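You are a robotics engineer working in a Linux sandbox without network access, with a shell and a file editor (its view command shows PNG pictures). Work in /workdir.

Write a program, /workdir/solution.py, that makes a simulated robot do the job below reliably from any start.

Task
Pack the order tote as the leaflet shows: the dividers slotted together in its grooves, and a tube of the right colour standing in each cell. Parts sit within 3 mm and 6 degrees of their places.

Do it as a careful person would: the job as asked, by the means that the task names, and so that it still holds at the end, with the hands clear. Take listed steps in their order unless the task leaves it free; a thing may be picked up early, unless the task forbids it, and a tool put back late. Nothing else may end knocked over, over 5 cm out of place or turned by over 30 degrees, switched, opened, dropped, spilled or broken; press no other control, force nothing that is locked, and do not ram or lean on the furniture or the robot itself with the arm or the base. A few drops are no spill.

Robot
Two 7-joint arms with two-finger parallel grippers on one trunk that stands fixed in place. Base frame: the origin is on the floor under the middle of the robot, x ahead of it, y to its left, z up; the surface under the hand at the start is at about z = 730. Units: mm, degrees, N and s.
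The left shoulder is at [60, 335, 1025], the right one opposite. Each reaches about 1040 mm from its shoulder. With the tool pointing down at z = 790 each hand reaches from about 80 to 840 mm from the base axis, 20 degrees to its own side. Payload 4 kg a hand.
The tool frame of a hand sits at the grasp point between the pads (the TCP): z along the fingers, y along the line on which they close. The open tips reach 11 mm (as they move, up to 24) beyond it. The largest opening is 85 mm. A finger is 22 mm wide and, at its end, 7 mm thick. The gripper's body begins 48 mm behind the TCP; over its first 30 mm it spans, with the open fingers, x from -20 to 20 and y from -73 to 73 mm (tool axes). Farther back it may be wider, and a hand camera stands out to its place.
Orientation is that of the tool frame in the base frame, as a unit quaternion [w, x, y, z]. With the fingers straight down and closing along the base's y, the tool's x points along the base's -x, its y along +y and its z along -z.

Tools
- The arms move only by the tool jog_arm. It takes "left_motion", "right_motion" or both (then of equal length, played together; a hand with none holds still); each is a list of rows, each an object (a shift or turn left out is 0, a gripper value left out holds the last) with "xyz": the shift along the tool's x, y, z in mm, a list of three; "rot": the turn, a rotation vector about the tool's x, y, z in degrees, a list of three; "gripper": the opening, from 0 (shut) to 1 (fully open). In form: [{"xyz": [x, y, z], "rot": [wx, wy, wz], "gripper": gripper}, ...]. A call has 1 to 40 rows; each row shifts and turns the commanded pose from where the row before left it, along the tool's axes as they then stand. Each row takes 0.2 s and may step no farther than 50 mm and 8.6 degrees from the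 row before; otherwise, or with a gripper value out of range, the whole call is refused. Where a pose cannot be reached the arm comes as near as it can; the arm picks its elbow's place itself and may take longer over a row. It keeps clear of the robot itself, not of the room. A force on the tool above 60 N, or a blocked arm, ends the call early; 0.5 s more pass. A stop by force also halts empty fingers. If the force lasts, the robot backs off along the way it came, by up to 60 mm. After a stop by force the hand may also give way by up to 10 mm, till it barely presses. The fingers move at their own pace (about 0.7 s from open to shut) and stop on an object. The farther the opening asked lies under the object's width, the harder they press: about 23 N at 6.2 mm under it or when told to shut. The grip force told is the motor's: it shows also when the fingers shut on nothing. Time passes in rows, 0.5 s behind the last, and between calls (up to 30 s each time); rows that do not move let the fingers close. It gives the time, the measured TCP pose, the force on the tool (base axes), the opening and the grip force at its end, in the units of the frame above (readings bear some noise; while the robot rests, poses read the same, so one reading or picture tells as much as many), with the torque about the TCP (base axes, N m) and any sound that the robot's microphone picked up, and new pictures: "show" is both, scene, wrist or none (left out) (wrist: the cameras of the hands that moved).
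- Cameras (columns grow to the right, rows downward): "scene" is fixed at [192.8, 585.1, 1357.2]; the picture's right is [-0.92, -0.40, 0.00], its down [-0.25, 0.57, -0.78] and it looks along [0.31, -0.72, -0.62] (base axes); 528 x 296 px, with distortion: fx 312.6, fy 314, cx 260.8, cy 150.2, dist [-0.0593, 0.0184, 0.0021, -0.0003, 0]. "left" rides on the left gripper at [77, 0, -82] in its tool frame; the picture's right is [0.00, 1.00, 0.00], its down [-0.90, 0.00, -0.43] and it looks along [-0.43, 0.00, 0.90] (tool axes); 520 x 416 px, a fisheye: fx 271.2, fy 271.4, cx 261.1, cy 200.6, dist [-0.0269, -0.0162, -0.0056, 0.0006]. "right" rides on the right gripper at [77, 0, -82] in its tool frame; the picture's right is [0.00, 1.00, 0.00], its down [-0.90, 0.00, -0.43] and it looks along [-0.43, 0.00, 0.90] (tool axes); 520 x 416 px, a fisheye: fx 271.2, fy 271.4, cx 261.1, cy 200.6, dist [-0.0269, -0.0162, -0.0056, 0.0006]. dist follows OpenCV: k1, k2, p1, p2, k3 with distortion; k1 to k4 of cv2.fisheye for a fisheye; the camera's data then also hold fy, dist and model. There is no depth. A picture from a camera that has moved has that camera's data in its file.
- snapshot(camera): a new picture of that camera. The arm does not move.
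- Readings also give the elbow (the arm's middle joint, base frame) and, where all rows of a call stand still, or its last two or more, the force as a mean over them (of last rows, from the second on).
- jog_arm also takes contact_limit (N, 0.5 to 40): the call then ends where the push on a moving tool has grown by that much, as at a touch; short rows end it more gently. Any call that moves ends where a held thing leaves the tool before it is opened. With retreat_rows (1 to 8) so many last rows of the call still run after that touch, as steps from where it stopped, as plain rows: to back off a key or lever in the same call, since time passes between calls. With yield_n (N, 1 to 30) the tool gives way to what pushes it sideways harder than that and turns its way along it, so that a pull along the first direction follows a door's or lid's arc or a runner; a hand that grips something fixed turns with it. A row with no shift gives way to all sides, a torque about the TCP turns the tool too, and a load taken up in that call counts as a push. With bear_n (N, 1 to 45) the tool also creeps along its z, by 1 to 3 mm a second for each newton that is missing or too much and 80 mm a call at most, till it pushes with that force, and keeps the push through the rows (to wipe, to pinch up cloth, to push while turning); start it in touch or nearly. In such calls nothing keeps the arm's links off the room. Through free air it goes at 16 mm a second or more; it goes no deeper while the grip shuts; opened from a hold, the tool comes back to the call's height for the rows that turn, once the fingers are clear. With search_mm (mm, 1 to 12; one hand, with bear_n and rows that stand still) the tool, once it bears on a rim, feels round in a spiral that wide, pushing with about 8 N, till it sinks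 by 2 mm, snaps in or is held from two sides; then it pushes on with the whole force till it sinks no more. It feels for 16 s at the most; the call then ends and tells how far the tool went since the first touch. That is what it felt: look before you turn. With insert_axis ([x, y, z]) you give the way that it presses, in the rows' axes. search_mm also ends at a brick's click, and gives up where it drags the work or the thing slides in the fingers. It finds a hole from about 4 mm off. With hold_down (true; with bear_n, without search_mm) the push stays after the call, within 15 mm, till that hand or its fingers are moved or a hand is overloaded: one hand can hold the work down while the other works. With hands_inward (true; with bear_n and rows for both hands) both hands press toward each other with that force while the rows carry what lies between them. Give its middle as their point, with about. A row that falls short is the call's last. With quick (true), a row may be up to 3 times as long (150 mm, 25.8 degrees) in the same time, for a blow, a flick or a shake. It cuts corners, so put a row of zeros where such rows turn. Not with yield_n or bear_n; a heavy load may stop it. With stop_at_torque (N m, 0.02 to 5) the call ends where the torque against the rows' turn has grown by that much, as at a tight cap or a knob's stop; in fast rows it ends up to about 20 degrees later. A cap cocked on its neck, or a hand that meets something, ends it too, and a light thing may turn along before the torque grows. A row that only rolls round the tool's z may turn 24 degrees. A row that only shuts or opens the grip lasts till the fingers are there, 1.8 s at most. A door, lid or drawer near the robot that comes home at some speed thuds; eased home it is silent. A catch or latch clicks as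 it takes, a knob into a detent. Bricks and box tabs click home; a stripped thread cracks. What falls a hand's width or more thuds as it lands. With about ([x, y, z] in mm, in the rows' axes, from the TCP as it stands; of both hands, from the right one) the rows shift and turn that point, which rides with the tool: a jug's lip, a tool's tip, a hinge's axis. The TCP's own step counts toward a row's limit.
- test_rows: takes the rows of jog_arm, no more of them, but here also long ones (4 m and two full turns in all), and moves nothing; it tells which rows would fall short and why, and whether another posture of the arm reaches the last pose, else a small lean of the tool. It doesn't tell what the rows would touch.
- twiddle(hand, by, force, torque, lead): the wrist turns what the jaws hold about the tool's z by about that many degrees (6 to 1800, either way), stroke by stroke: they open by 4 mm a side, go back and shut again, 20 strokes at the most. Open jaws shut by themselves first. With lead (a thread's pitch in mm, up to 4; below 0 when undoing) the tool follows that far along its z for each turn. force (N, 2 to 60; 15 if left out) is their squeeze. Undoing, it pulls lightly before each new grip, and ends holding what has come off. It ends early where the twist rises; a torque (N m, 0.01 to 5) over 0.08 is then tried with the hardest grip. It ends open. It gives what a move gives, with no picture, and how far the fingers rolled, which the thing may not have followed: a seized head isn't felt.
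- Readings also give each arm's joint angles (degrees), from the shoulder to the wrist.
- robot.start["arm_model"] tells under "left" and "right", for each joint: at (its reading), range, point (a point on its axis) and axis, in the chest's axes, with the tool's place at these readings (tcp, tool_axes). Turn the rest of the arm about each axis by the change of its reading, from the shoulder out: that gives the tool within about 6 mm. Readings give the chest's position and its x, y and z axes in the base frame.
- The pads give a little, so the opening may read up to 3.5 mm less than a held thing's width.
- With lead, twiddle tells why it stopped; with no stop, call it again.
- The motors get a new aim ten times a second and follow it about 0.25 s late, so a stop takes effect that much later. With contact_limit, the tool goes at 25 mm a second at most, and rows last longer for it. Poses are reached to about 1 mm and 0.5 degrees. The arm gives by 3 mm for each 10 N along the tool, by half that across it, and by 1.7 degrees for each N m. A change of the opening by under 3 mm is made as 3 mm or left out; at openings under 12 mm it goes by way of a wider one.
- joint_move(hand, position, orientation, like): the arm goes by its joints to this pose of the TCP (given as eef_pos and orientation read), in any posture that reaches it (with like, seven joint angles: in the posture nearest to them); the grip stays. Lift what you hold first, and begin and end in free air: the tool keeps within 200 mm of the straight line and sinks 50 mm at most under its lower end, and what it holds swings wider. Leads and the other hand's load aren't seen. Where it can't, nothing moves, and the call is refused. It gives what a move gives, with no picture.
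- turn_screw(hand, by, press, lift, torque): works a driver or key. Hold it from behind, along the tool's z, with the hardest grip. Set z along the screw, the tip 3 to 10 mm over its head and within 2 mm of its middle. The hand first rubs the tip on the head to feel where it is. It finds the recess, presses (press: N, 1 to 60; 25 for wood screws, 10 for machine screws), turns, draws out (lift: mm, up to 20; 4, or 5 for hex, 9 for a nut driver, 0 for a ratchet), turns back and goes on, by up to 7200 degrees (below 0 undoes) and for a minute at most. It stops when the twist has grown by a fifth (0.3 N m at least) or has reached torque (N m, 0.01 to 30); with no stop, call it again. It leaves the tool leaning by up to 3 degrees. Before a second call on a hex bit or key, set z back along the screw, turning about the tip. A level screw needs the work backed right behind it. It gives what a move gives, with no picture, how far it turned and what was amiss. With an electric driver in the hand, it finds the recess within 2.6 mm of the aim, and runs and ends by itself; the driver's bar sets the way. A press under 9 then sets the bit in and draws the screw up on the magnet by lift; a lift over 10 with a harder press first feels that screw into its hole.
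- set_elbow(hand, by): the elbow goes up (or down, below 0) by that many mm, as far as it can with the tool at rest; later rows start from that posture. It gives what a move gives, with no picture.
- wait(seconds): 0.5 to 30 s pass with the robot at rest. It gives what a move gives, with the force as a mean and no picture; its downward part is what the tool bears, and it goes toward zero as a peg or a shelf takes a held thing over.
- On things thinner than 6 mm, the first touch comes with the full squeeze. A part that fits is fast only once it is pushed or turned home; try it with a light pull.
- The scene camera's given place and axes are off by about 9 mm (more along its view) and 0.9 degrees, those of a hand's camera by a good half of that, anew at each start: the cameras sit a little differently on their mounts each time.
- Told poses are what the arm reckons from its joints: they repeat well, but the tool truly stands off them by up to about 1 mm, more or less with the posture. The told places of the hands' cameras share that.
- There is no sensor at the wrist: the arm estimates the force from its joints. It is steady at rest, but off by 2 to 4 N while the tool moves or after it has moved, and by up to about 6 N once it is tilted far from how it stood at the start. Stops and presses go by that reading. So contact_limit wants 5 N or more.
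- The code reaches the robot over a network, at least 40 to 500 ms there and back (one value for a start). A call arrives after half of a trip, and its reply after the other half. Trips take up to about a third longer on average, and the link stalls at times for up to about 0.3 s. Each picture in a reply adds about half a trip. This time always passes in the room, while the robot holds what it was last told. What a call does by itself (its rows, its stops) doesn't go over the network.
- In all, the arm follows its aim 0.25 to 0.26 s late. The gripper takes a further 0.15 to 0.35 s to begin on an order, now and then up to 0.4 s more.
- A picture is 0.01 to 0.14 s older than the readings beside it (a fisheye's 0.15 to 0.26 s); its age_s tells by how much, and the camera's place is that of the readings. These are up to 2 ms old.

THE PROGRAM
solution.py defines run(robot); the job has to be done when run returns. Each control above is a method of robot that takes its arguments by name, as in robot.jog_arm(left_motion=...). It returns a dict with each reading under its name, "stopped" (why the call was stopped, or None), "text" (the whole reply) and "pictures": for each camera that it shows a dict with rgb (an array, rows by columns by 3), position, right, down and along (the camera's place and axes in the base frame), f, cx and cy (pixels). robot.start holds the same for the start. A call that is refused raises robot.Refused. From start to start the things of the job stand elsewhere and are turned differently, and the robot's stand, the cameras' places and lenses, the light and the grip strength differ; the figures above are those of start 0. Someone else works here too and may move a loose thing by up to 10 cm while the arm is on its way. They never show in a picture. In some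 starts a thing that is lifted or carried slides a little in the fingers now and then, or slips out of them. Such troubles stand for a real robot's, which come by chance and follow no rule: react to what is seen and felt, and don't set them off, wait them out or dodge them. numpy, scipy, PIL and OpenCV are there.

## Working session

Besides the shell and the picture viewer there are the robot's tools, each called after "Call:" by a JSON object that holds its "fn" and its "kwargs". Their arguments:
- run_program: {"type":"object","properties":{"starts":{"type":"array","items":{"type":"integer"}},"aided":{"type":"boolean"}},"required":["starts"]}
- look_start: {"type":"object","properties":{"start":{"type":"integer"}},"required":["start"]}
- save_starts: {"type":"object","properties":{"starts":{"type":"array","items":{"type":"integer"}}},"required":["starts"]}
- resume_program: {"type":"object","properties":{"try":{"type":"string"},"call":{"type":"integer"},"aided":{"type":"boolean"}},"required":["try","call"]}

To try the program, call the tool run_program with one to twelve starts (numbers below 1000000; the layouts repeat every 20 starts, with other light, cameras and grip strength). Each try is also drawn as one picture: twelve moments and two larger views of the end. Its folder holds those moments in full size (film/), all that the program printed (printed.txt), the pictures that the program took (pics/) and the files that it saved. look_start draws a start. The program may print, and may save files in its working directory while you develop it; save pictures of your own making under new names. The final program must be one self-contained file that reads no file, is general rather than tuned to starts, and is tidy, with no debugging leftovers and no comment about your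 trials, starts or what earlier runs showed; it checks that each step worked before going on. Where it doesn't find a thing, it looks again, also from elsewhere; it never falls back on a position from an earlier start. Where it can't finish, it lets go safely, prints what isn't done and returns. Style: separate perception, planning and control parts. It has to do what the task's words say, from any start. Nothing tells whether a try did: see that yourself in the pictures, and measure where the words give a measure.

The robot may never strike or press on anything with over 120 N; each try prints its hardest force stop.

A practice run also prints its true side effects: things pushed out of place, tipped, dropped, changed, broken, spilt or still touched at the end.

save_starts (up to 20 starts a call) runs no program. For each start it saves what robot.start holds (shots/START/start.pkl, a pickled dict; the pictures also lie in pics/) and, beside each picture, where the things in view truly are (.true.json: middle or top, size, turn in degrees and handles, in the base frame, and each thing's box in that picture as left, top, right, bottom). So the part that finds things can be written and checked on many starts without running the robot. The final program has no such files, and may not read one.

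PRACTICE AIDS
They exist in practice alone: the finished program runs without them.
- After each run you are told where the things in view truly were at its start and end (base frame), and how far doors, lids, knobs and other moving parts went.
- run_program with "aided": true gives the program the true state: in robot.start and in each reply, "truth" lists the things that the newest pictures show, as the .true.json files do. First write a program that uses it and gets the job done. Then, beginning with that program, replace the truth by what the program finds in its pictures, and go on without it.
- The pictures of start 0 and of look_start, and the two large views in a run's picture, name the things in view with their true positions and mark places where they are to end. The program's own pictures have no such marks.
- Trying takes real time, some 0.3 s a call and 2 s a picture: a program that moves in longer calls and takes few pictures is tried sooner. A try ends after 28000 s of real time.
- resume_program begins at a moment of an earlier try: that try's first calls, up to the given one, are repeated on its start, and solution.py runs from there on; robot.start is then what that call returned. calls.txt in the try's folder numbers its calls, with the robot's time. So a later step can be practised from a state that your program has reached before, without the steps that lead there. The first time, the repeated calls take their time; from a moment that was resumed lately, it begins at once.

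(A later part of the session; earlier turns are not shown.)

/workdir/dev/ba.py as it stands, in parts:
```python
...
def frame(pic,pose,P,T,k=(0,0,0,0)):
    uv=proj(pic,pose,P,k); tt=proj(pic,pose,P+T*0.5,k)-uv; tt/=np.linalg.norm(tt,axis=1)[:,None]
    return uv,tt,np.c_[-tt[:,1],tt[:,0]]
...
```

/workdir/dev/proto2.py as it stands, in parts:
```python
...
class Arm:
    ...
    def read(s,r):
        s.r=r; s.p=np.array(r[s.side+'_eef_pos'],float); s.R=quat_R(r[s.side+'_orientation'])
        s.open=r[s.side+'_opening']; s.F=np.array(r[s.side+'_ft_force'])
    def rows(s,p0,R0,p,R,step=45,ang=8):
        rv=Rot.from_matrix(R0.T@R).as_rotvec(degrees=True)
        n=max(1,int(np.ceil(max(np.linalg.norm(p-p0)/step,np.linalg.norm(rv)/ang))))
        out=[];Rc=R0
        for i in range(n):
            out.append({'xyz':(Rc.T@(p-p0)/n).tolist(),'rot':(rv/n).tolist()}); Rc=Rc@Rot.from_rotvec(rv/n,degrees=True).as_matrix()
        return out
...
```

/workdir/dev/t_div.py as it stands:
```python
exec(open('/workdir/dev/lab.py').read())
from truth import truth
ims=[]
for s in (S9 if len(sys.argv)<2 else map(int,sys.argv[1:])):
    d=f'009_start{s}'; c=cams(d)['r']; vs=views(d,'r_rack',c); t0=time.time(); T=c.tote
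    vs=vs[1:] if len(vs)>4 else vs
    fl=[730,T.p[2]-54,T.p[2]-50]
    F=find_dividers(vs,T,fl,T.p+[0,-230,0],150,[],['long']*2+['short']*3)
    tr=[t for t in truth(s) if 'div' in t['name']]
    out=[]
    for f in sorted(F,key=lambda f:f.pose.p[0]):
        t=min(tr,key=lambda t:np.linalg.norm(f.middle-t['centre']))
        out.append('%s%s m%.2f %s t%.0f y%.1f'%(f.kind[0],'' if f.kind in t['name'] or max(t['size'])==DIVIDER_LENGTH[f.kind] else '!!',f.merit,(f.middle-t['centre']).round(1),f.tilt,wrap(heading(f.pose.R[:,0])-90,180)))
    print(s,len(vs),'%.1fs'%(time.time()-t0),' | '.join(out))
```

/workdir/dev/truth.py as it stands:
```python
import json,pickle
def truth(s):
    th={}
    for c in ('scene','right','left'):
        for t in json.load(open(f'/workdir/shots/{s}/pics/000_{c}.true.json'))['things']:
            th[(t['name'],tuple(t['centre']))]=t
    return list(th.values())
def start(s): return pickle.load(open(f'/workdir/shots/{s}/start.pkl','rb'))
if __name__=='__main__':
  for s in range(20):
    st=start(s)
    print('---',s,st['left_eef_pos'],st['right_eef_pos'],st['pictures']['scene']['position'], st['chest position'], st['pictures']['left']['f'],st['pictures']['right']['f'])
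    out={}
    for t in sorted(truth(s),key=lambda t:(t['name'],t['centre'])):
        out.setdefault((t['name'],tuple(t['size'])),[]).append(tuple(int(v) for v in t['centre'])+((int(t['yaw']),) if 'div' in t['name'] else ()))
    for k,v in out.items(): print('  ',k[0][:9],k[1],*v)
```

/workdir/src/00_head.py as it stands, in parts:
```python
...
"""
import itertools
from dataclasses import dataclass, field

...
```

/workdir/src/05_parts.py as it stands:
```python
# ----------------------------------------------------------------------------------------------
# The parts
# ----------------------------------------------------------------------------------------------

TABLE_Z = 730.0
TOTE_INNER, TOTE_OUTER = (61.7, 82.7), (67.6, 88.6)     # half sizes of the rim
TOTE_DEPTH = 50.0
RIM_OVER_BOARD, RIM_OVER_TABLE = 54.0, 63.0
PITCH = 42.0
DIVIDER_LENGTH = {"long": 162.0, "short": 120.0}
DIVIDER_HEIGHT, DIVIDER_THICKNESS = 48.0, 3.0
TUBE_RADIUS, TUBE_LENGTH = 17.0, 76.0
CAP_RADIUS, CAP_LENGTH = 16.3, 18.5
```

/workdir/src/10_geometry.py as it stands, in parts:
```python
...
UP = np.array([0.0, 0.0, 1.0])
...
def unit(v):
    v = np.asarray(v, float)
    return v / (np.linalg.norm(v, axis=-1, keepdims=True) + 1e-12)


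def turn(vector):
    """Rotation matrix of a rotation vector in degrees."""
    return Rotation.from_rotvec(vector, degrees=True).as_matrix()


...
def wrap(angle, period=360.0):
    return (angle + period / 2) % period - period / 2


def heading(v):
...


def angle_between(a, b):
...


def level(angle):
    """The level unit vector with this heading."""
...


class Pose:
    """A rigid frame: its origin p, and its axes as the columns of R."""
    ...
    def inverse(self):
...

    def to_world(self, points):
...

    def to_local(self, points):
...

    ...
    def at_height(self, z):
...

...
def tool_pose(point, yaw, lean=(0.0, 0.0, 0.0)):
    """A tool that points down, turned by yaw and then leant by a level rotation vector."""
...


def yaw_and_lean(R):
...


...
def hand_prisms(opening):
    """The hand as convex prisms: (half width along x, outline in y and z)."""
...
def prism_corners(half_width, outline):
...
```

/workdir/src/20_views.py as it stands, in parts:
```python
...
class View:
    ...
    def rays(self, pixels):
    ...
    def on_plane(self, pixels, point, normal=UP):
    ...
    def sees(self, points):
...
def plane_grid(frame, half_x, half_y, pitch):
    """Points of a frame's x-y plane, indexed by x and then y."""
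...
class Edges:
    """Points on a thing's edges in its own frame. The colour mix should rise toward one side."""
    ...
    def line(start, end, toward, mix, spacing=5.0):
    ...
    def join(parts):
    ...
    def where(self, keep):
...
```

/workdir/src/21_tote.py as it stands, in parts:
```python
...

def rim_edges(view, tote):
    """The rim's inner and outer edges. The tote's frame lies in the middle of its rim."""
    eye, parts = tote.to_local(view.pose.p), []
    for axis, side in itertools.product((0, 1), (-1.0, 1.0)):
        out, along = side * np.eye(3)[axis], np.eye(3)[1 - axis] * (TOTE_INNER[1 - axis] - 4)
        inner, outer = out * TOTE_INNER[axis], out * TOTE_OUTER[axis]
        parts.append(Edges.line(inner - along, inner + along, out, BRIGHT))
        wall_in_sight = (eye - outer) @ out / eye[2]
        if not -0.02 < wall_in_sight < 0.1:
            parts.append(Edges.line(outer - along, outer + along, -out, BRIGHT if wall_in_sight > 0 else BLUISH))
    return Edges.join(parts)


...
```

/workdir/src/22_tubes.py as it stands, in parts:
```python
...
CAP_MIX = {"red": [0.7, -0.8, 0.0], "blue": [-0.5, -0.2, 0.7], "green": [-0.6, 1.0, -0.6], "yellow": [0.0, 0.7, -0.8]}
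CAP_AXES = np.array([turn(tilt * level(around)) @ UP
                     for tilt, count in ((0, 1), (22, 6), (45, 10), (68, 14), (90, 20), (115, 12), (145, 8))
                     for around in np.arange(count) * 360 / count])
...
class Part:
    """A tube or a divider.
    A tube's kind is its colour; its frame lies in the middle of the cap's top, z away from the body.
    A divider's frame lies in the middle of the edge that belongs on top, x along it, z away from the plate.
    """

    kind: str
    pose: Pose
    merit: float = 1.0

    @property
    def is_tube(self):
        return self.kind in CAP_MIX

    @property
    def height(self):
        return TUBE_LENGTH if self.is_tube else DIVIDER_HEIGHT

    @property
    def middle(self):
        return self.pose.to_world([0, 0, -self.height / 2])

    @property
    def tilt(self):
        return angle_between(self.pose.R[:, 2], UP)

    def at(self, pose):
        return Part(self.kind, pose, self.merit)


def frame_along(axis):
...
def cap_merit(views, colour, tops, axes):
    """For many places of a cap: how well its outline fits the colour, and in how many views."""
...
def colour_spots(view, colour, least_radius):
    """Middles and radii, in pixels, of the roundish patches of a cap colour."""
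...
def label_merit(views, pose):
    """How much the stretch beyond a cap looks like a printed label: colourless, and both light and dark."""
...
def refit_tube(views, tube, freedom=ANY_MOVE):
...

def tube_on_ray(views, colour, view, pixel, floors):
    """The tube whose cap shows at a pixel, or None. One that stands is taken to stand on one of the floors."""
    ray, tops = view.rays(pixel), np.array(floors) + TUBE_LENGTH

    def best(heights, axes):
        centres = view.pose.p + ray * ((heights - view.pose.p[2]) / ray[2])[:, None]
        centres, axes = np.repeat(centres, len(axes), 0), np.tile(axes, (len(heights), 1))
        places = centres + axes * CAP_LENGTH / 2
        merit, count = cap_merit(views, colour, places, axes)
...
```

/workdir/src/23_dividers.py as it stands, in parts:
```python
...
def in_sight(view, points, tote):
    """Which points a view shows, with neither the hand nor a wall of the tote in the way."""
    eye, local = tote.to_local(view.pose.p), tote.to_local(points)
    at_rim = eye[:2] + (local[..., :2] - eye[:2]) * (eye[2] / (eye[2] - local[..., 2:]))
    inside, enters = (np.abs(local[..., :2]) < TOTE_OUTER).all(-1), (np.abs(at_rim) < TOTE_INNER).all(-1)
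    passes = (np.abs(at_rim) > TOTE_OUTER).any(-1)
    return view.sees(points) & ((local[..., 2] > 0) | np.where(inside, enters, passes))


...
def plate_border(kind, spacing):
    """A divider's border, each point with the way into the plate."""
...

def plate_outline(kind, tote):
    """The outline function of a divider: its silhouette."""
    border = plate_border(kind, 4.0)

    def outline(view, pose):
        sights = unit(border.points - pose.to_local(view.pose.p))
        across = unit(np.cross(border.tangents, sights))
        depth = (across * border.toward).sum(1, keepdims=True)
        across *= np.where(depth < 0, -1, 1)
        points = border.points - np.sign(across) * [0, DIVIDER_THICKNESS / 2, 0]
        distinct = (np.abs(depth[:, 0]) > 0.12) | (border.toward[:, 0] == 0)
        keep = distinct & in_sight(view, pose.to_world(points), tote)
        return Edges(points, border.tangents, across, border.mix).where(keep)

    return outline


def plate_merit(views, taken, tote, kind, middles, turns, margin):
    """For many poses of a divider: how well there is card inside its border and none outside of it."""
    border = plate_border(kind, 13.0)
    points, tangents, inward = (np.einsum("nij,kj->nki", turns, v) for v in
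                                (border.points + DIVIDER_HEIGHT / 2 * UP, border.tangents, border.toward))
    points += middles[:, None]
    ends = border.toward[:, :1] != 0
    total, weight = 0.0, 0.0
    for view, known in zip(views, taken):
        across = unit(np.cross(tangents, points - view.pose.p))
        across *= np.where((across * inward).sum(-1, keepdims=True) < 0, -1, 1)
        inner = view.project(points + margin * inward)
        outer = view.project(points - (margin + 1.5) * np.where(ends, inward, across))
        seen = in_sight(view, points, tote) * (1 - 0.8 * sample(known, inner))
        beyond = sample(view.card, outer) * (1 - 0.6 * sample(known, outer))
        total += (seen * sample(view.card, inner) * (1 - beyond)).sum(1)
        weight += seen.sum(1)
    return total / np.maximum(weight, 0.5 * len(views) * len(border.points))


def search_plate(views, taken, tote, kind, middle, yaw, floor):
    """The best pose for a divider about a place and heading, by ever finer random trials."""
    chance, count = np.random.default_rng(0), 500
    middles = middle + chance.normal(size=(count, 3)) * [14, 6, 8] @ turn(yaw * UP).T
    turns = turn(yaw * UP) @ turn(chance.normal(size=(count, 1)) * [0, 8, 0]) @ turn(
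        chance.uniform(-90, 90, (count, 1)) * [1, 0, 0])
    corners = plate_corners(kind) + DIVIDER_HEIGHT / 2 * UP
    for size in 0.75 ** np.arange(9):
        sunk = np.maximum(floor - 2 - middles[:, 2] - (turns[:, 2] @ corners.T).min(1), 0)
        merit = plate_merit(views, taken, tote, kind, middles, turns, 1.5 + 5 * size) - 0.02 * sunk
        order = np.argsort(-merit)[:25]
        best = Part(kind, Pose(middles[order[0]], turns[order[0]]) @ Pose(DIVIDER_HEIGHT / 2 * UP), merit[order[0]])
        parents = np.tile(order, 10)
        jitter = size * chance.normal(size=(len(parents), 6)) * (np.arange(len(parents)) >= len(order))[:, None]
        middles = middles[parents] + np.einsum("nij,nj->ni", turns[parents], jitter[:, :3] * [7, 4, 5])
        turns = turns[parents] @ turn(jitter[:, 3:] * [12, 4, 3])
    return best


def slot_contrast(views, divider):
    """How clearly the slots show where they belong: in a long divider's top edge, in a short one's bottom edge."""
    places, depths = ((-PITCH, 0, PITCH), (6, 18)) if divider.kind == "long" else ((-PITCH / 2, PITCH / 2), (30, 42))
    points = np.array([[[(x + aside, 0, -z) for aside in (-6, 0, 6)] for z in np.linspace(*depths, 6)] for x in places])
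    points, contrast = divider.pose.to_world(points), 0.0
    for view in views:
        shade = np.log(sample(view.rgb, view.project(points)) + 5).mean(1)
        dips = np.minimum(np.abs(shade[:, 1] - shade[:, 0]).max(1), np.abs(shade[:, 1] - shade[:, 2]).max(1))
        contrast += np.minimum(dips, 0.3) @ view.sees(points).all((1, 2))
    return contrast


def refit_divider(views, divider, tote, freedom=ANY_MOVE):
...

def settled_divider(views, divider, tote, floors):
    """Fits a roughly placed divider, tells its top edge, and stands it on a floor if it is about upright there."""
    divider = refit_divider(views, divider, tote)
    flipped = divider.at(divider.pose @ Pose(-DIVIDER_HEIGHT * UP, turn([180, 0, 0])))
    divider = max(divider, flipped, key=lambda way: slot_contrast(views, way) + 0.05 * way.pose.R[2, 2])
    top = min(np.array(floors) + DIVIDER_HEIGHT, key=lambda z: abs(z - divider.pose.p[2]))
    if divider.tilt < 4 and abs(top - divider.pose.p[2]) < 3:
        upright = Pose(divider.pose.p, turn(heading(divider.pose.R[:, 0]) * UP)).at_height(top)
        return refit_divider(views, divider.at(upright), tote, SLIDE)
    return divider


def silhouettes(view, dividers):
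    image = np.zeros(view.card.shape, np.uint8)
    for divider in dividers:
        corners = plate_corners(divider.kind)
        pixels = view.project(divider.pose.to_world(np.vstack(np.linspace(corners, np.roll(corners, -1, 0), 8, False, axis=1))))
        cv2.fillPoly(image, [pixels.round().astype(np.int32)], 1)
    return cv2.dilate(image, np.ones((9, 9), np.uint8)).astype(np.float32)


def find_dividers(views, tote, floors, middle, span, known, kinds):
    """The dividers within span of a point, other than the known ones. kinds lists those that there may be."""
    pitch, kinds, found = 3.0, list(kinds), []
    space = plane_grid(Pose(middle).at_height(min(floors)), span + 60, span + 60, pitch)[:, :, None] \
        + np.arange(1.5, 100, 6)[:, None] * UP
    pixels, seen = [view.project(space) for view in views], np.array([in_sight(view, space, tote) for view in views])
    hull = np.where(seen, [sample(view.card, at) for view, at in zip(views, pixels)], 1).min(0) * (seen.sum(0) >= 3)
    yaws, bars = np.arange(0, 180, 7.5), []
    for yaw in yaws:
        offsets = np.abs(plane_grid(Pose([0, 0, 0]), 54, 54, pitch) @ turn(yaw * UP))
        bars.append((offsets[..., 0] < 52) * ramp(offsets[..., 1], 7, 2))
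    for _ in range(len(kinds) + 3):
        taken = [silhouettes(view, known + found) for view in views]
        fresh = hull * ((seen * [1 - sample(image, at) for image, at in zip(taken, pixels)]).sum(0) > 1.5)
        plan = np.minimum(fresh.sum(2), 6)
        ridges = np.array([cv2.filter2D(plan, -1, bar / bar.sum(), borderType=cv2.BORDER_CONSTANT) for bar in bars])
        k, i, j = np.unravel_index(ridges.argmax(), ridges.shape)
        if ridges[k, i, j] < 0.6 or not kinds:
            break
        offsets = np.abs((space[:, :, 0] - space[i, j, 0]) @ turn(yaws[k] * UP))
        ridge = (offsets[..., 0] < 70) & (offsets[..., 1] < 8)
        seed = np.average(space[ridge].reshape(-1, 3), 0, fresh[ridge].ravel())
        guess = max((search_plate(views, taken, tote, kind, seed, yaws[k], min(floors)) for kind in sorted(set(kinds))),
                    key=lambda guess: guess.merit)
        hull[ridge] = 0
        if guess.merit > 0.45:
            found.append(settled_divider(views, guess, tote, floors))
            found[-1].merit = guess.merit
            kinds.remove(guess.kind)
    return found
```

```bash
cd /workdir; python3 - <<'E'
p='src/05_parts.py'; s=open(p).read()
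s=s.replace('''CAP_RADIUS, CAP_LENGTH = 16.3, 18.5
''','''CAP_RADIUS, CAP_LENGTH = 16.3, 18.5
RAIL_SPACING, RAIL_SIZE = 90.0, 12.0                    # the two rails of the dividers' rack
''')
open(p,'w').write(s)

p='src/21_tote.py'; s=open(p).read()
s=s.replace('''def rim_edges(view, tote):''','''def over_tote(tote, points, margin=0.0):
    return (np.abs(tote.to_local(points)[..., :2]) < np.add(TOTE_OUTER, margin)).all(-1)


def floors_at(tote, point):
    """The heights of what there may be to stand on at a place, the highest first."""
    return tote.p[2] - np.array([TOTE_DEPTH] if over_tote(tote, point) else [RIM_OVER_BOARD, RIM_OVER_TABLE])


def rim_edges(view, tote):''')
open(p,'w').write(s)

p='src/22_tubes.py'; s=open(p).read()
a=s.index('def tube_on_ray')
s=s[:a]+'''def rested_tube(views, tube, tote):
    """Refits a tube as standing or lying on a floor if it nearly does so; gives None otherwise."""
    standing = tube.tilt < 8
    heights = floors_at(tote, tube.middle) + (TUBE_LENGTH if standing else TUBE_RADIUS)
    height = heights[np.abs(heights - tube.pose.p[2]).argmin()]
    if abs(height - tube.pose.p[2]) > 3.5 or not (standing or abs(tube.tilt - 90) < 7):
        return None
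    axis = UP if standing else level(heading(tube.pose.R[:, 2]))
    pose = Pose(tube.pose.p, frame_along(axis)).at_height(height)
    return refit_tube(views, tube.at(pose), SHIFT if standing else SLIDE)


def tube_on_ray(views, colour, view, pixel, tote):
    """The tube whose cap shows at a pixel, or None."""
    ray, table = view.rays(pixel), tote.p[2] - RIM_OVER_TABLE

    def best(heights, axes):
        centres = view.pose.p + ray * ((heights - view.pose.p[2]) / ray[2])[:, None]
        centres, axes = np.repeat(centres, len(axes), 0), np.tile(axes, (len(heights), 1))
        places = centres + axes * CAP_LENGTH / 2
        merit, count = cap_merit(views, colour, places, axes)
        k = np.argmax(merit * (count >= min(2, len(views))) * ((places - TUBE_LENGTH * axes)[:, 2] > table - 8))
        return Part(colour, Pose(places[k], frame_along(axes[k])), merit[k])

    floors = floors_at(tote, view.on_plane(pixel, tote.p + 15 * UP))
    guess = best(floors + TUBE_LENGTH - CAP_LENGTH / 2, UP[None])
    tube = rested_tube(views, guess, tote) if guess.merit > 0.4 else None
    if len(views) > 1 and not (tube and tube.merit > 0.85):
        guess = best(np.arange(table + 10, table + 140, 4.0), CAP_AXES)
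        if guess.merit > 0.45:
            free = refit_tube(views, guess)
            flipped = refit_tube(views, free.at(free.pose @ Pose(-CAP_LENGTH * UP, turn([180, 0, 0]))))
            free = max(free, flipped, key=lambda way: way.merit + 0.3 * label_merit(views, way.pose)
                       - (way.pose.to_world(-TUBE_LENGTH * UP)[2] < table - 8))
            free = rested_tube(views, free, tote) or Part(colour, free.pose, free.merit - 0.08)
            tube = free if tube is None or free.merit > tube.merit else tube
    if tube and tube.merit > 0.5 and cap_merit(views, colour, tube.pose.p[None], tube.pose.R[None, :, 2])[0] > 0.5:
        return tube
    return None


def find_tubes(views, tote, wanted):
    """All tubes that the views show at places that wanted(point) accepts."""
    tubes = []
    for colour in CAP_MIX:
        spots = [(radius, view, pixel) for view in views for pixel, radius in zip(*colour_spots(view, colour, 4))]
        for radius, view, pixel in sorted(spots, key=lambda spot: -spot[0]):
            ray = view.rays(pixel)
            if ray[2] > -0.5 or not any(wanted(view.on_plane(pixel, tote.p + z * UP)) for z in (-43, 17)):
                continue
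            caps = [tube.pose.to_world([0, 0, -CAP_LENGTH / 2]) for tube in tubes if tube.kind == colour]
            if any(np.linalg.norm(np.cross(cap - view.pose.p, ray)) < TUBE_RADIUS + 2 for cap in caps):
                continue
            tube = tube_on_ray(views, colour, view, pixel, tote)
            if tube and wanted(tube.pose.p):
                tubes.append(tube)
    kept = []
    for tube in sorted(tubes, key=lambda tube: -tube.merit):
        if all(np.linalg.norm(tube.pose.p - other.pose.p) > 1.5 * TUBE_RADIUS for other in kept):
            kept.append(tube)
    return kept


'''
s=s.replace('''    def at(self, pose):
        return Part(self.kind, pose, self.merit)
''','''    @property
    def upright(self):
        return self.tilt < 0.1

    def at(self, pose):
        return Part(self.kind, pose, self.merit)
''')
open(p,'w').write(s)

p='src/23_dividers.py'; s=open(p).read()
s=s.replace('''    inside, enters = (np.abs(local[..., :2]) < TOTE_OUTER).all(-1), (np.abs(at_rim) < TOTE_INNER).all(-1)
    passes = (np.abs(at_rim) > TOTE_OUTER).any(-1)
    return view.sees(points) & ((local[..., 2] > 0) | np.where(inside, enters, passes))''','''    enters, passes = (np.abs(at_rim) < TOTE_INNER).all(-1), (np.abs(at_rim) > TOTE_OUTER).any(-1)
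    return view.sees(points) & ((local[..., 2] > 0) | np.where(over_tote(tote, points), enters, passes))''')
a=s.index('def plate_outline'); b=s.index('def plate_merit')
s=s[:a]+'''def plate_outline(kind, tote):
    """The outline function of a divider: its silhouette. Standing, its shadowed foot gives way to its lit top."""
    border = plate_border(kind, 4.0)

    def outline(view, pose):
        eye = pose.to_local(view.pose.p)
        across = unit(np.cross(border.tangents, border.points - eye))
        depth = (across * border.toward).sum(1)
        across *= np.where(depth < 0, -1, 1)[:, None]
        faces = np.sign(across) * [0, DIVIDER_THICKNESS / 2, 0]
        edges = Edges(border.points - faces, border.tangents, across, border.mix)
        edges = edges.where((np.abs(depth) > 0.12) | (border.toward[:, 0] == 0))
        if pose.R[2, 2] > 0.9999:
            top = border.toward[:, 2] < 0
            strip = Edges(border.points + faces, border.tangents, -across, border.mix + BRIGHT).where(top)
            edges = Edges.join([edges.where(edges.points[:, 2] > 10 - DIVIDER_HEIGHT), strip])
        return edges.where(in_sight(view, pose.to_world(edges.points), tote))

    return outline


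'''+s[b:]
a=s.index('def search_plate'); b=s.index('def slot_contrast')
t=s[a:b].replace('middle, yaw, floor)','middle, yaw)').replace('floor - 2 - middles','tote.p[2] - RIM_OVER_TABLE - 2 - middles')
s=s[:a]+t+s[b:]
a=s.index('def settled_divider'); b=s.index('def silhouettes')
s=s[:a]+'''def settled_divider(views, taken, tote, guess):
    """Fits a roughly placed divider and tells its top edge. Standing or lying flat on a floor is preferred."""
    free = refit_divider(views, guess, tote)
    flipped = free.at(free.pose @ Pose(-DIVIDER_HEIGHT * UP, turn([180, 0, 0])))
    free = max(free, flipped, key=lambda way: slot_contrast(views, way) + 0.05 * way.pose.R[2, 2])
    along, floors, rests = level(heading(free.pose.R[:, 0])), floors_at(tote, free.middle), []
    if free.tilt < 12 and abs(free.pose.p[2] - floors[0] - DIVIDER_HEIGHT) < 9:
        rests.append(Pose(free.pose.p, turn(heading(along) * UP)).at_height(floors[0] + DIVIDER_HEIGHT))
    if abs(free.pose.R[2, 1]) > 0.985:
        normal = np.sign(free.pose.R[2, 1]) * UP
        flat = Pose(free.pose.p, np.column_stack([along, normal, np.cross(along, normal)]))
        heights = np.append(floors, floors[0] + RAIL_SIZE) + DIVIDER_THICKNESS / 2
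        rests += [flat.at_height(height) for height in heights if abs(height - free.middle[2]) < 5]
    fits = [free] + [refit_divider(views, free.at(pose), tote, SLIDE) for pose in rests]
    merits = plate_merit(views, taken, tote, free.kind, np.array([fit.middle for fit in fits]),
                         np.array([fit.pose.R for fit in fits]), 2.5)
    best = np.argmax(merits + 0.06 * (np.arange(len(fits)) > 0))
    return Part(free.kind, fits[best].pose, merits[best])


'''+s[b:]
s=s.replace('def find_dividers(views, tote, floors, middle, span, known, kinds)','def find_dividers(views, tote, middle, span, known, kinds)')
s=s.replace('''    space = plane_grid(Pose(middle).at_height(min(floors)), span + 60, span + 60, pitch)[:, :, None] \\
        + np.arange(1.5, 100, 6)[:, None] * UP
''','''    table = plane_grid(Pose(middle).at_height(tote.p[2] - RIM_OVER_TABLE), span, span, pitch)
    space = table[:, :, None] + np.arange(1.5, 100, 4.5)[:, None] * UP
''')
s=s.replace('plan = np.minimum(fresh.sum(2), 6)','plan = np.minimum(fresh.sum(2), 8)').replace('ridges[k, i, j] < 0.6','ridges[k, i, j] < 0.8')
s=s.replace('(space[:, :, 0] - space[i, j, 0])','(table - table[i, j])').replace('seed, yaws[k], min(floors))','seed, yaws[k])')
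s=s.replace('''            found.append(settled_divider(views, guess, tote, floors))
            found[-1].merit = guess.merit
''','''            found.append(settled_divider(views, taken, tote, guess))
''')
open(p,'w').write(s)
p='dev/t_div.py'; s=open(p).read()
s=s.replace("find_dividers(vs,T,fl,T.p+[0,-230,0],150","find_dividers(vs,T,T.p+[0,-230,0],210")
open(p,'w').write(s)
E
python3 dev/t_div.py | cut -c1-210; cat dev/t_tubes.py
```

```text
1 4 1.5s s m0.91 [-0.1  0.1 -0.5] t0 y-0.1 | l m0.85 [-0.3  0.4 -0.5] t0 y-0.0 | s m0.68 [-0.2 -0.  -0.5] t0 y-0.0 | s m0.65 [-0.2  0.2 -0.5] t0 y0.1 | l m0.79 [-0.1  0.  -0.5] t0 y0.1
2 4 1.6s s m0.88 [ 0.8 -0.4  0. ] t0 y-0.1 | l m0.80 [ 0.7 -0.2  0. ] t0 y-0.0 | s m0.63 [0.4 0.2 0. ] t0 y0.2 | s m0.70 [0.6 0.3 0. ] t0 y0.2 | l m0.76 [0.5 0.1 0. ] t0 y0.3
3 4 1.5s s m0.91 [ 0.6  0.4 -0.3] t0 y-0.2 | l m0.81 [ 0.4  0.5 -0.3] t0 y-0.3 | s m0.57 [ 0.4  0.  -0.3] t0 y0.1 | s m0.68 [ 0.9 -0.1  1.6] t2 y-0.1 | l m0.68 [ 0.4 -0.3 -0.3] t0 y0.0
5 5 1.8s s m0.89 [ 1.4 -0.1  0.4] t0 y-0.0 | l m0.80 [ 1.1 -0.   0.4] t0 y-0.1 | s m0.59 [1.2 0.5 0.4] t0 y0.4 | s m0.73 [1.1 0.1 0.4] t0 y0.1 | l m0.84 [1.1 0.2 0.4] t0 y0.2
8 4 1.6s s m0.87 [ 0.1 -0.1 -0.5] t0 y-0.3 | l m0.79 [ 0.1  0.2 -0.5] t0 y-0.1 | s m0.64 [ 0.1  0.4 -0.5] t0 y0.1 | s m0.70 [ 0.2  0.4 -0.5] t0 y0.1 | l m0.79 [ 0.2  0.  -0.5] t0 y0.2
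9 4 1.5s s m0.91 [ 0.6  0.1 -0. ] t0 y-0.2 | l m0.85 [ 0.4  0.3 -0. ] t0 y-0.1 | s m0.73 [1.6 0.1 0.9] t4 y0.3 | s m0.71 [ 0.3 -0.1 -0. ] t0 y0.1 | l m0.79 [ 0.3 -0.1 -0. ] t0 y0.1
11 4 1.6s s m0.79 [ 0.8 -1.3  0.1] t0 y-0.1 | l m0.75 [ 0.6 -1.1  0.1] t0 y-0.0 | s m0.64 [ 0.4 -0.8  0.1] t0 y0.1 | s m0.74 [ 0.4 -0.9  0.1] t0 y0.2 | l m0.79 [ 0.5 -0.8  0.1] t0 y0.1
13 4 1.5s s m0.89 [ 0.4 -0.1 -0.2] t0 y-0.2 | l m0.85 [ 0.3 -0.3 -0.2] t0 y-0.2 | s m0.68 [ 0.3  0.1 -0.2] t0 y0.0 | s m0.73 [ 0.3  0.3 -0.2] t0 y0.1 | l m0.77 [ 0.3  0.1 -0.2] t0 y0.1
16 4 1.5s s m0.86 [ 0.5 -0.4 -0.3] t0 y-0.0 | l m0.82 [ 0.4 -0.1 -0.3] t0 y0.0 | s m0.64 [ 0.3 -0.2 -0.3] t0 y0.0 | s m0.72 [ 0.3 -0.1 -0.3] t0 y0.2 | l m0.81 [ 0.2 -0.1 -0.3] t0 y0.2
17 4 1.5s s m0.89 [-0.7 -0.2  0.7] t0 y-0.2 | l m0.82 [-0.8  0.1  0.7] t0 y-0.1 | s m0.72 [-0.7 -0.1  0.7] t0 y-0.1 | s m0.73 [-0.5  0.   0.7] t0 y0.1 | l m0.78 [-0.5 -0.1  0.7] t0 y-0.0
18 4 1.5s s m0.89 [-1.   0.1 -0.1] t0 y0.1 | l m0.87 [-1.   0.3 -0.1] t0 y0.2 | s m0.69 [-1.   0.5 -0.1] t0 y0.2 | s m0.72 [-0.8  0.8 -0.1] t0 y0.3 | l m0.75 [-0.9  0.9 -0.1] t0 y0.2
19 4 1.4s s m0.87 [ 0.5 -1.   0. ] t0 y-0.1 | l m0.80 [ 0.5 -0.9  0. ] t0 y0.0 | s m0.67 [ 0.5 -0.6  0. ] t0 y0.2 | s m0.70 [ 0.4 -0.4  0. ] t0 y0.4 | l m0.77 [ 0.4 -0.2  0. ] t0 y0.2
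exec(open('/workdir/dev/lab.py').read())
from truth import truth
for s in S9:
    d=f'009_start{s}'; C=cams(d); c=C['l']; vs=views(d,'l_over',c); z=c.tote.p[2]; t0=time.time()
    tb=find_tubes(vs,[z-63,z-54],lambda p:np.linalg.norm(p[:2]-c.tote.p[:2])<480); dt=time.time()-t0
    tr=[t for t in truth(s) if 'tube' in t['name']]; errs=[]; odd=[]
    for t in tb:
        e=min(((t.middle-u['centre']) for u in tr if u['name'].startswith(t.kind)),key=np.linalg.norm)
        if np.linalg.norm(e)<5 and t.tilt<1: errs.append([*e,t.merit])
        elif not(t.kind=='green' and t.tilt==0): odd.append(f'{t.kind} {t.middle.round()} ax{t.pose.R[:,2].round(2)} {t.merit:.2f};')
    errs=np.array(errs); print(s,len(tb),'%.1fs'%dt,'max',np.abs(errs[:,:3]).max(0),'minmerit %.2f'%errs[:,3].min(),*odd)
```

```bash
cd /workdir; sed -i 's/merits + 0.06 \* (np.arange/merits + 0.1 * (np.arange/' src/23_dividers.py
sed -i 's/tb=find_tubes(vs,\[z-63,z-54\],/tb=find_tubes(vs,c.tote,/' dev/t_tubes.py; python3 dev/t_tubes.py | cut -c1-160
cat > src/30_reach.py <<'E'
# ----------------------------------------------------------------------------------------------
# Planning: what an arm can reach. sign is 1 for the left arm and -1 for the right one.
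# ----------------------------------------------------------------------------------------------

SHOULDER = np.array([60.0, 335.0, 1025.0])
UPPER_ARM, FOREARM, WRIST_TO_TCP = 420.0, 315.0, 310.0
ROW_ANGLE = 8.0


def posture(sign, pose):
    """With the elbow up: the wrist's distance from the shoulder, the forearm's twist, the wrist's bend and roll."""
    def turned(start, end, axis):
        return np.degrees(np.arctan2(np.cross(start, end) @ axis, start @ end))

    span = pose.to_world(-WRIST_TO_TCP * UP) - SHOULDER * [1, sign, 1]
    reach, side, tool = np.linalg.norm(span), unit(np.cross(UP, span)), pose.R[:, 2]
    droop = np.arccos(np.clip((FOREARM ** 2 + reach ** 2 - UPPER_ARM ** 2) / (2 * FOREARM * reach), -1, 1))
    forearm = np.cos(droop) * unit(span) - np.sin(droop) * np.cross(unit(span), side)
    hinge = unit(np.cross(forearm, tool))
    return reach, turned(side, hinge, forearm), angle_between(forearm, tool), turned(hinge, -pose.R[:, 1], tool)


def strain(sign, pose):
    """Zero for an easy pose, about one near a limit of the arm, and infinite beyond it."""
    reach, twist, bend, roll = posture(sign, pose)
    loads = np.maximum([(340 - reach) / 96, (reach - 660) / 62, (35 - bend) / 25, (bend - 90) / 22,
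                        (abs(twist) - 40) / 95, (abs(roll) - 115) / 43], 0)
    return np.sum(loads ** 2) if loads.max() < 1 else np.inf


def roll_travel(sign, start, end):
    """How far the wrist has to roll, in full turns."""
    return abs(posture(sign, end)[3] - posture(sign, start)[3]) / 360


def glide(sign, start, end, step):
    """Poses along a straight line after start, with the hand turning the way that keeps it off its stop."""
    (yaw, lean), (end_yaw, end_lean) = yaw_and_lean(start.R), yaw_and_lean(end.R)
    shortest, ways = wrap(end_yaw - yaw), []
    for sweep in (shortest, shortest - np.copysign(360, shortest)):
        angle = abs(sweep) + np.linalg.norm(end_lean - lean)
        count = int(np.ceil(max(np.linalg.norm(end.p - start.p) / step, angle / ROW_ANGLE, 0.5)))
        ways.append([tool_pose(start.p + s * (end.p - start.p), yaw + s * sweep, lean + s * (end_lean - lean))
                     for s in np.arange(1, count + 1) / count])
        if angle < 12 or np.abs(np.diff([posture(sign, pose)[3] for pose in [start] + ways[-1]])).max() < 180:
            return ways[-1]
    return ways[0]


def park_pose(sign):
    return tool_pose([400.0, 380.0 * sign, 1030.0], 90.0 * sign)


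E
cat > src/31_scene.py <<'E'
# ----------------------------------------------------------------------------------------------
# Planning: the scene and the room that things take
# ----------------------------------------------------------------------------------------------


@dataclass
class Solid:
    """A box, or the cylinder in it if it stands for a tube."""

    frame: Pose
    half_size: np.ndarray
    part: Part = None

    @staticmethod
    def of(part):
        half = [TUBE_RADIUS] * 2 if part.is_tube else [DIVIDER_LENGTH[part.kind] / 2, DIVIDER_THICKNESS / 2]
        return Solid(Pose(part.middle, part.pose.R), np.array(half + [part.height / 2]), part)

    def gap(self, points):
        """The least distance of these points from it; below zero if one lies inside."""
        local = np.abs(self.frame.to_local(points))
        if self.part and self.part.is_tube:
            local[:, :2] = np.column_stack([np.hypot(*local[:, :2].T), np.zeros(len(local))])
        beyond = local - self.half_size
        return (np.linalg.norm(np.maximum(beyond, 0), axis=1) + np.minimum(beyond.max(1), 0)).min()

    def skin(self, spacing):
        axes = [np.linspace(-half, half, int(2 * half / spacing) + 2) for half in self.half_size]
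        points = np.array(list(itertools.product(*axes)))
        points = points[np.isclose(np.abs(points), self.half_size).any(1)]
        if self.part and self.part.is_tube:
            points[:, :2] /= np.maximum(np.hypot(*points[:, :2].T) / TUBE_RADIUS, 1)[:, None]
        return self.frame.to_world(points)


WRIST_SOLIDS = [Solid(Pose(middle), np.array(half, float)) for middle, half in (
    ([68, 0, -92], [34, 24, 26]), ([25, 0, -175], [80, 50, 50]), ([0, 0, -235], [52, 52, 140]))]


@functools.lru_cache(maxsize=None)
def hand_points(opening):
    """Points all over the hand, its camera and its wrist, in the tool frame."""
    points = [solid.skin(22.0) for solid in WRIST_SOLIDS]
    for half_width, outline in hand_prisms(opening):
        for start, end in zip(outline, outline[1:] + outline[:1]):
            points += [Edges.line([x, *start], [x, *end], UP, UP, 6.0).points[:-1] for x in (-half_width, 0, half_width)]
    return np.vstack(points)


def hand_solids(tool, opening):
    corners = [prism_corners(*prism) for prism in hand_prisms(opening)]
    boxes = [Solid(Pose((each.max(0) + each.min(0)) / 2), np.ptp(each, axis=0) / 2) for each in corners]
    return [Solid(tool @ box.frame, box.half_size) for box in boxes + WRIST_SOLIDS]


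def clearance(points, solids):
    return min((solid.gap(points) for solid in solids), default=np.inf)


def packing_list(rows):
    """Each part at its place in the tote's frame, in the leaflet's order: long dividers, short ones, rows of tubes."""
    top, cap = DIVIDER_HEIGHT - TOTE_DEPTH, TUBE_LENGTH - TOTE_DEPTH
    return ([Part("long", Pose([x * PITCH, 0, top], turn(90 * UP))) for x in (0.5, -0.5)]
            + [Part("short", Pose([0, y * PITCH, top])) for y in (1, 0, -1)]
            + [Part(rows[row][column], Pose([(1 - row) * PITCH, (1.5 - column) * PITCH, cap]))
               for row in range(3) for column in (3, 2, 1, 0)])


class Scene:
    """What is known of the workplace. Slots and homes are kept in the tote's frame, since they move with it."""

    def __init__(self):
        self.tote = self.leaflet = None
        self.slots, self.filled = [], []    # where parts belong, and which of those places hold theirs
        self.loose = []                     # the other parts, where they were last seen
        self.homes = []                     # the parts that stood on the board at first

    def in_base(self, part):
        return part.at(self.tote @ part.pose)

    def in_tote(self, part):
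        return part.at(self.tote.inverse() @ part.pose)

    def unaccounted(self):
        """The kinds of the parts that are neither packed nor known to lie about."""
        wanted = Counter(slot.kind for slot in self.slots if slot not in self.filled)
        return list((wanted - Counter(part.kind for part in self.loose)).elements())

    def slot_of(self, part):
        """The slot that a part sits in properly, or None."""
        local = self.in_tote(part).pose
        for slot in self.slots:
            aligned = part.is_tube or abs(local.R[:, 0] @ slot.pose.R[:, 0]) > 0.998
            if slot.kind == part.kind and part.upright and aligned and np.linalg.norm(local.p - slot.pose.p) < 6:
                return slot
        return None

    def rails(self):
        stood = [self.in_base(home).pose for home in self.homes if not home.is_tube]
        if len(stood) < 2:
            return []
        rack = Pose(np.mean([pose.p for pose in stood], 0), stood[0].R)
        half = [RAIL_SIZE / 2, np.abs(rack.to_local([pose.p for pose in stood])[:, 1]).max() + 24, RAIL_SIZE / 2]
        return [Solid(rack @ Pose([side * RAIL_SPACING / 2, 0, RAIL_SIZE / 2 - DIVIDER_HEIGHT]), np.array(half))
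                for side in (-1, 1)]

    def solids(self, but=None):
        """Everything that a hand or its load has to keep clear of."""
        if self.tote is None:
            return []
        solids = [Solid.of(part) for part in self.loose + [self.in_base(slot) for slot in self.filled] if part is not but]
        for axis, side in itertools.product((0, 1), (-1, 1)):
            middle, half = -RIM_OVER_BOARD / 2 * UP, np.array([*TOTE_OUTER, RIM_OVER_BOARD / 2])
            half[axis] = (TOTE_OUTER[axis] - TOTE_INNER[axis]) / 2
            middle[axis] = side * (TOTE_INNER[axis] + half[axis])
            solids.append(Solid(self.tote @ Pose(middle), half))
        return solids + self.rails() + ([Solid(self.leaflet.frame, self.leaflet.half_size)] if self.leaflet else [])


E
sed -i 's/^import itertools$/import functools\nimport itertools\nfrom collections import Counter/; s/^from dataclasses import dataclass, field/from dataclasses import dataclass/' src/00_head.py; head -16 src/00_head.py
```

```text
1 12 0.3s max [0.61 1.01 0.02] minmerit 0.93
2 12 0.5s max [1.22 1.34 0.2 ] minmerit 0.89
3 12 0.2s max [1.05 0.51 0.06] minmerit 0.94
5 12 0.3s max [1.02 0.58 0.45] minmerit 0.91
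8 12 0.3s max [0.47 1.08 0.11] minmerit 0.89
9 12 0.3s max [1.26 0.8  0.15] minmerit 0.92 red [596. 265. 747.] ax[1.   0.01 0.  ] 0.87;
11 12 0.6s max [0.71 0.56 0.13] minmerit 0.93
13 12 0.2s max [1.65 0.76 0.29] minmerit 0.91
16 12 0.3s max [0.71 1.12 1.13] minmerit 0.92
17 12 0.3s max [0.54 0.69 0.14] minmerit 0.94
18 12 0.4s max [0.65 1.22 0.01] minmerit 0.88
19 12 0.3s max [1.99 0.79 0.54] minmerit 0.82
"""Packs the order tote: dividers into its grooves, then a tube into each cell as the leaflet shows.

Units are mm and degrees, in the robot's base frame unless a name says otherwise.
"""
import functools
import itertools
from collections import Counter
from dataclasses import dataclass

import cv2
import numpy as np
from scipy import ndimage
from scipy.optimize import least_squares
from scipy.spatial import cKDTree
from scipy.spatial.transform import Rotation
```

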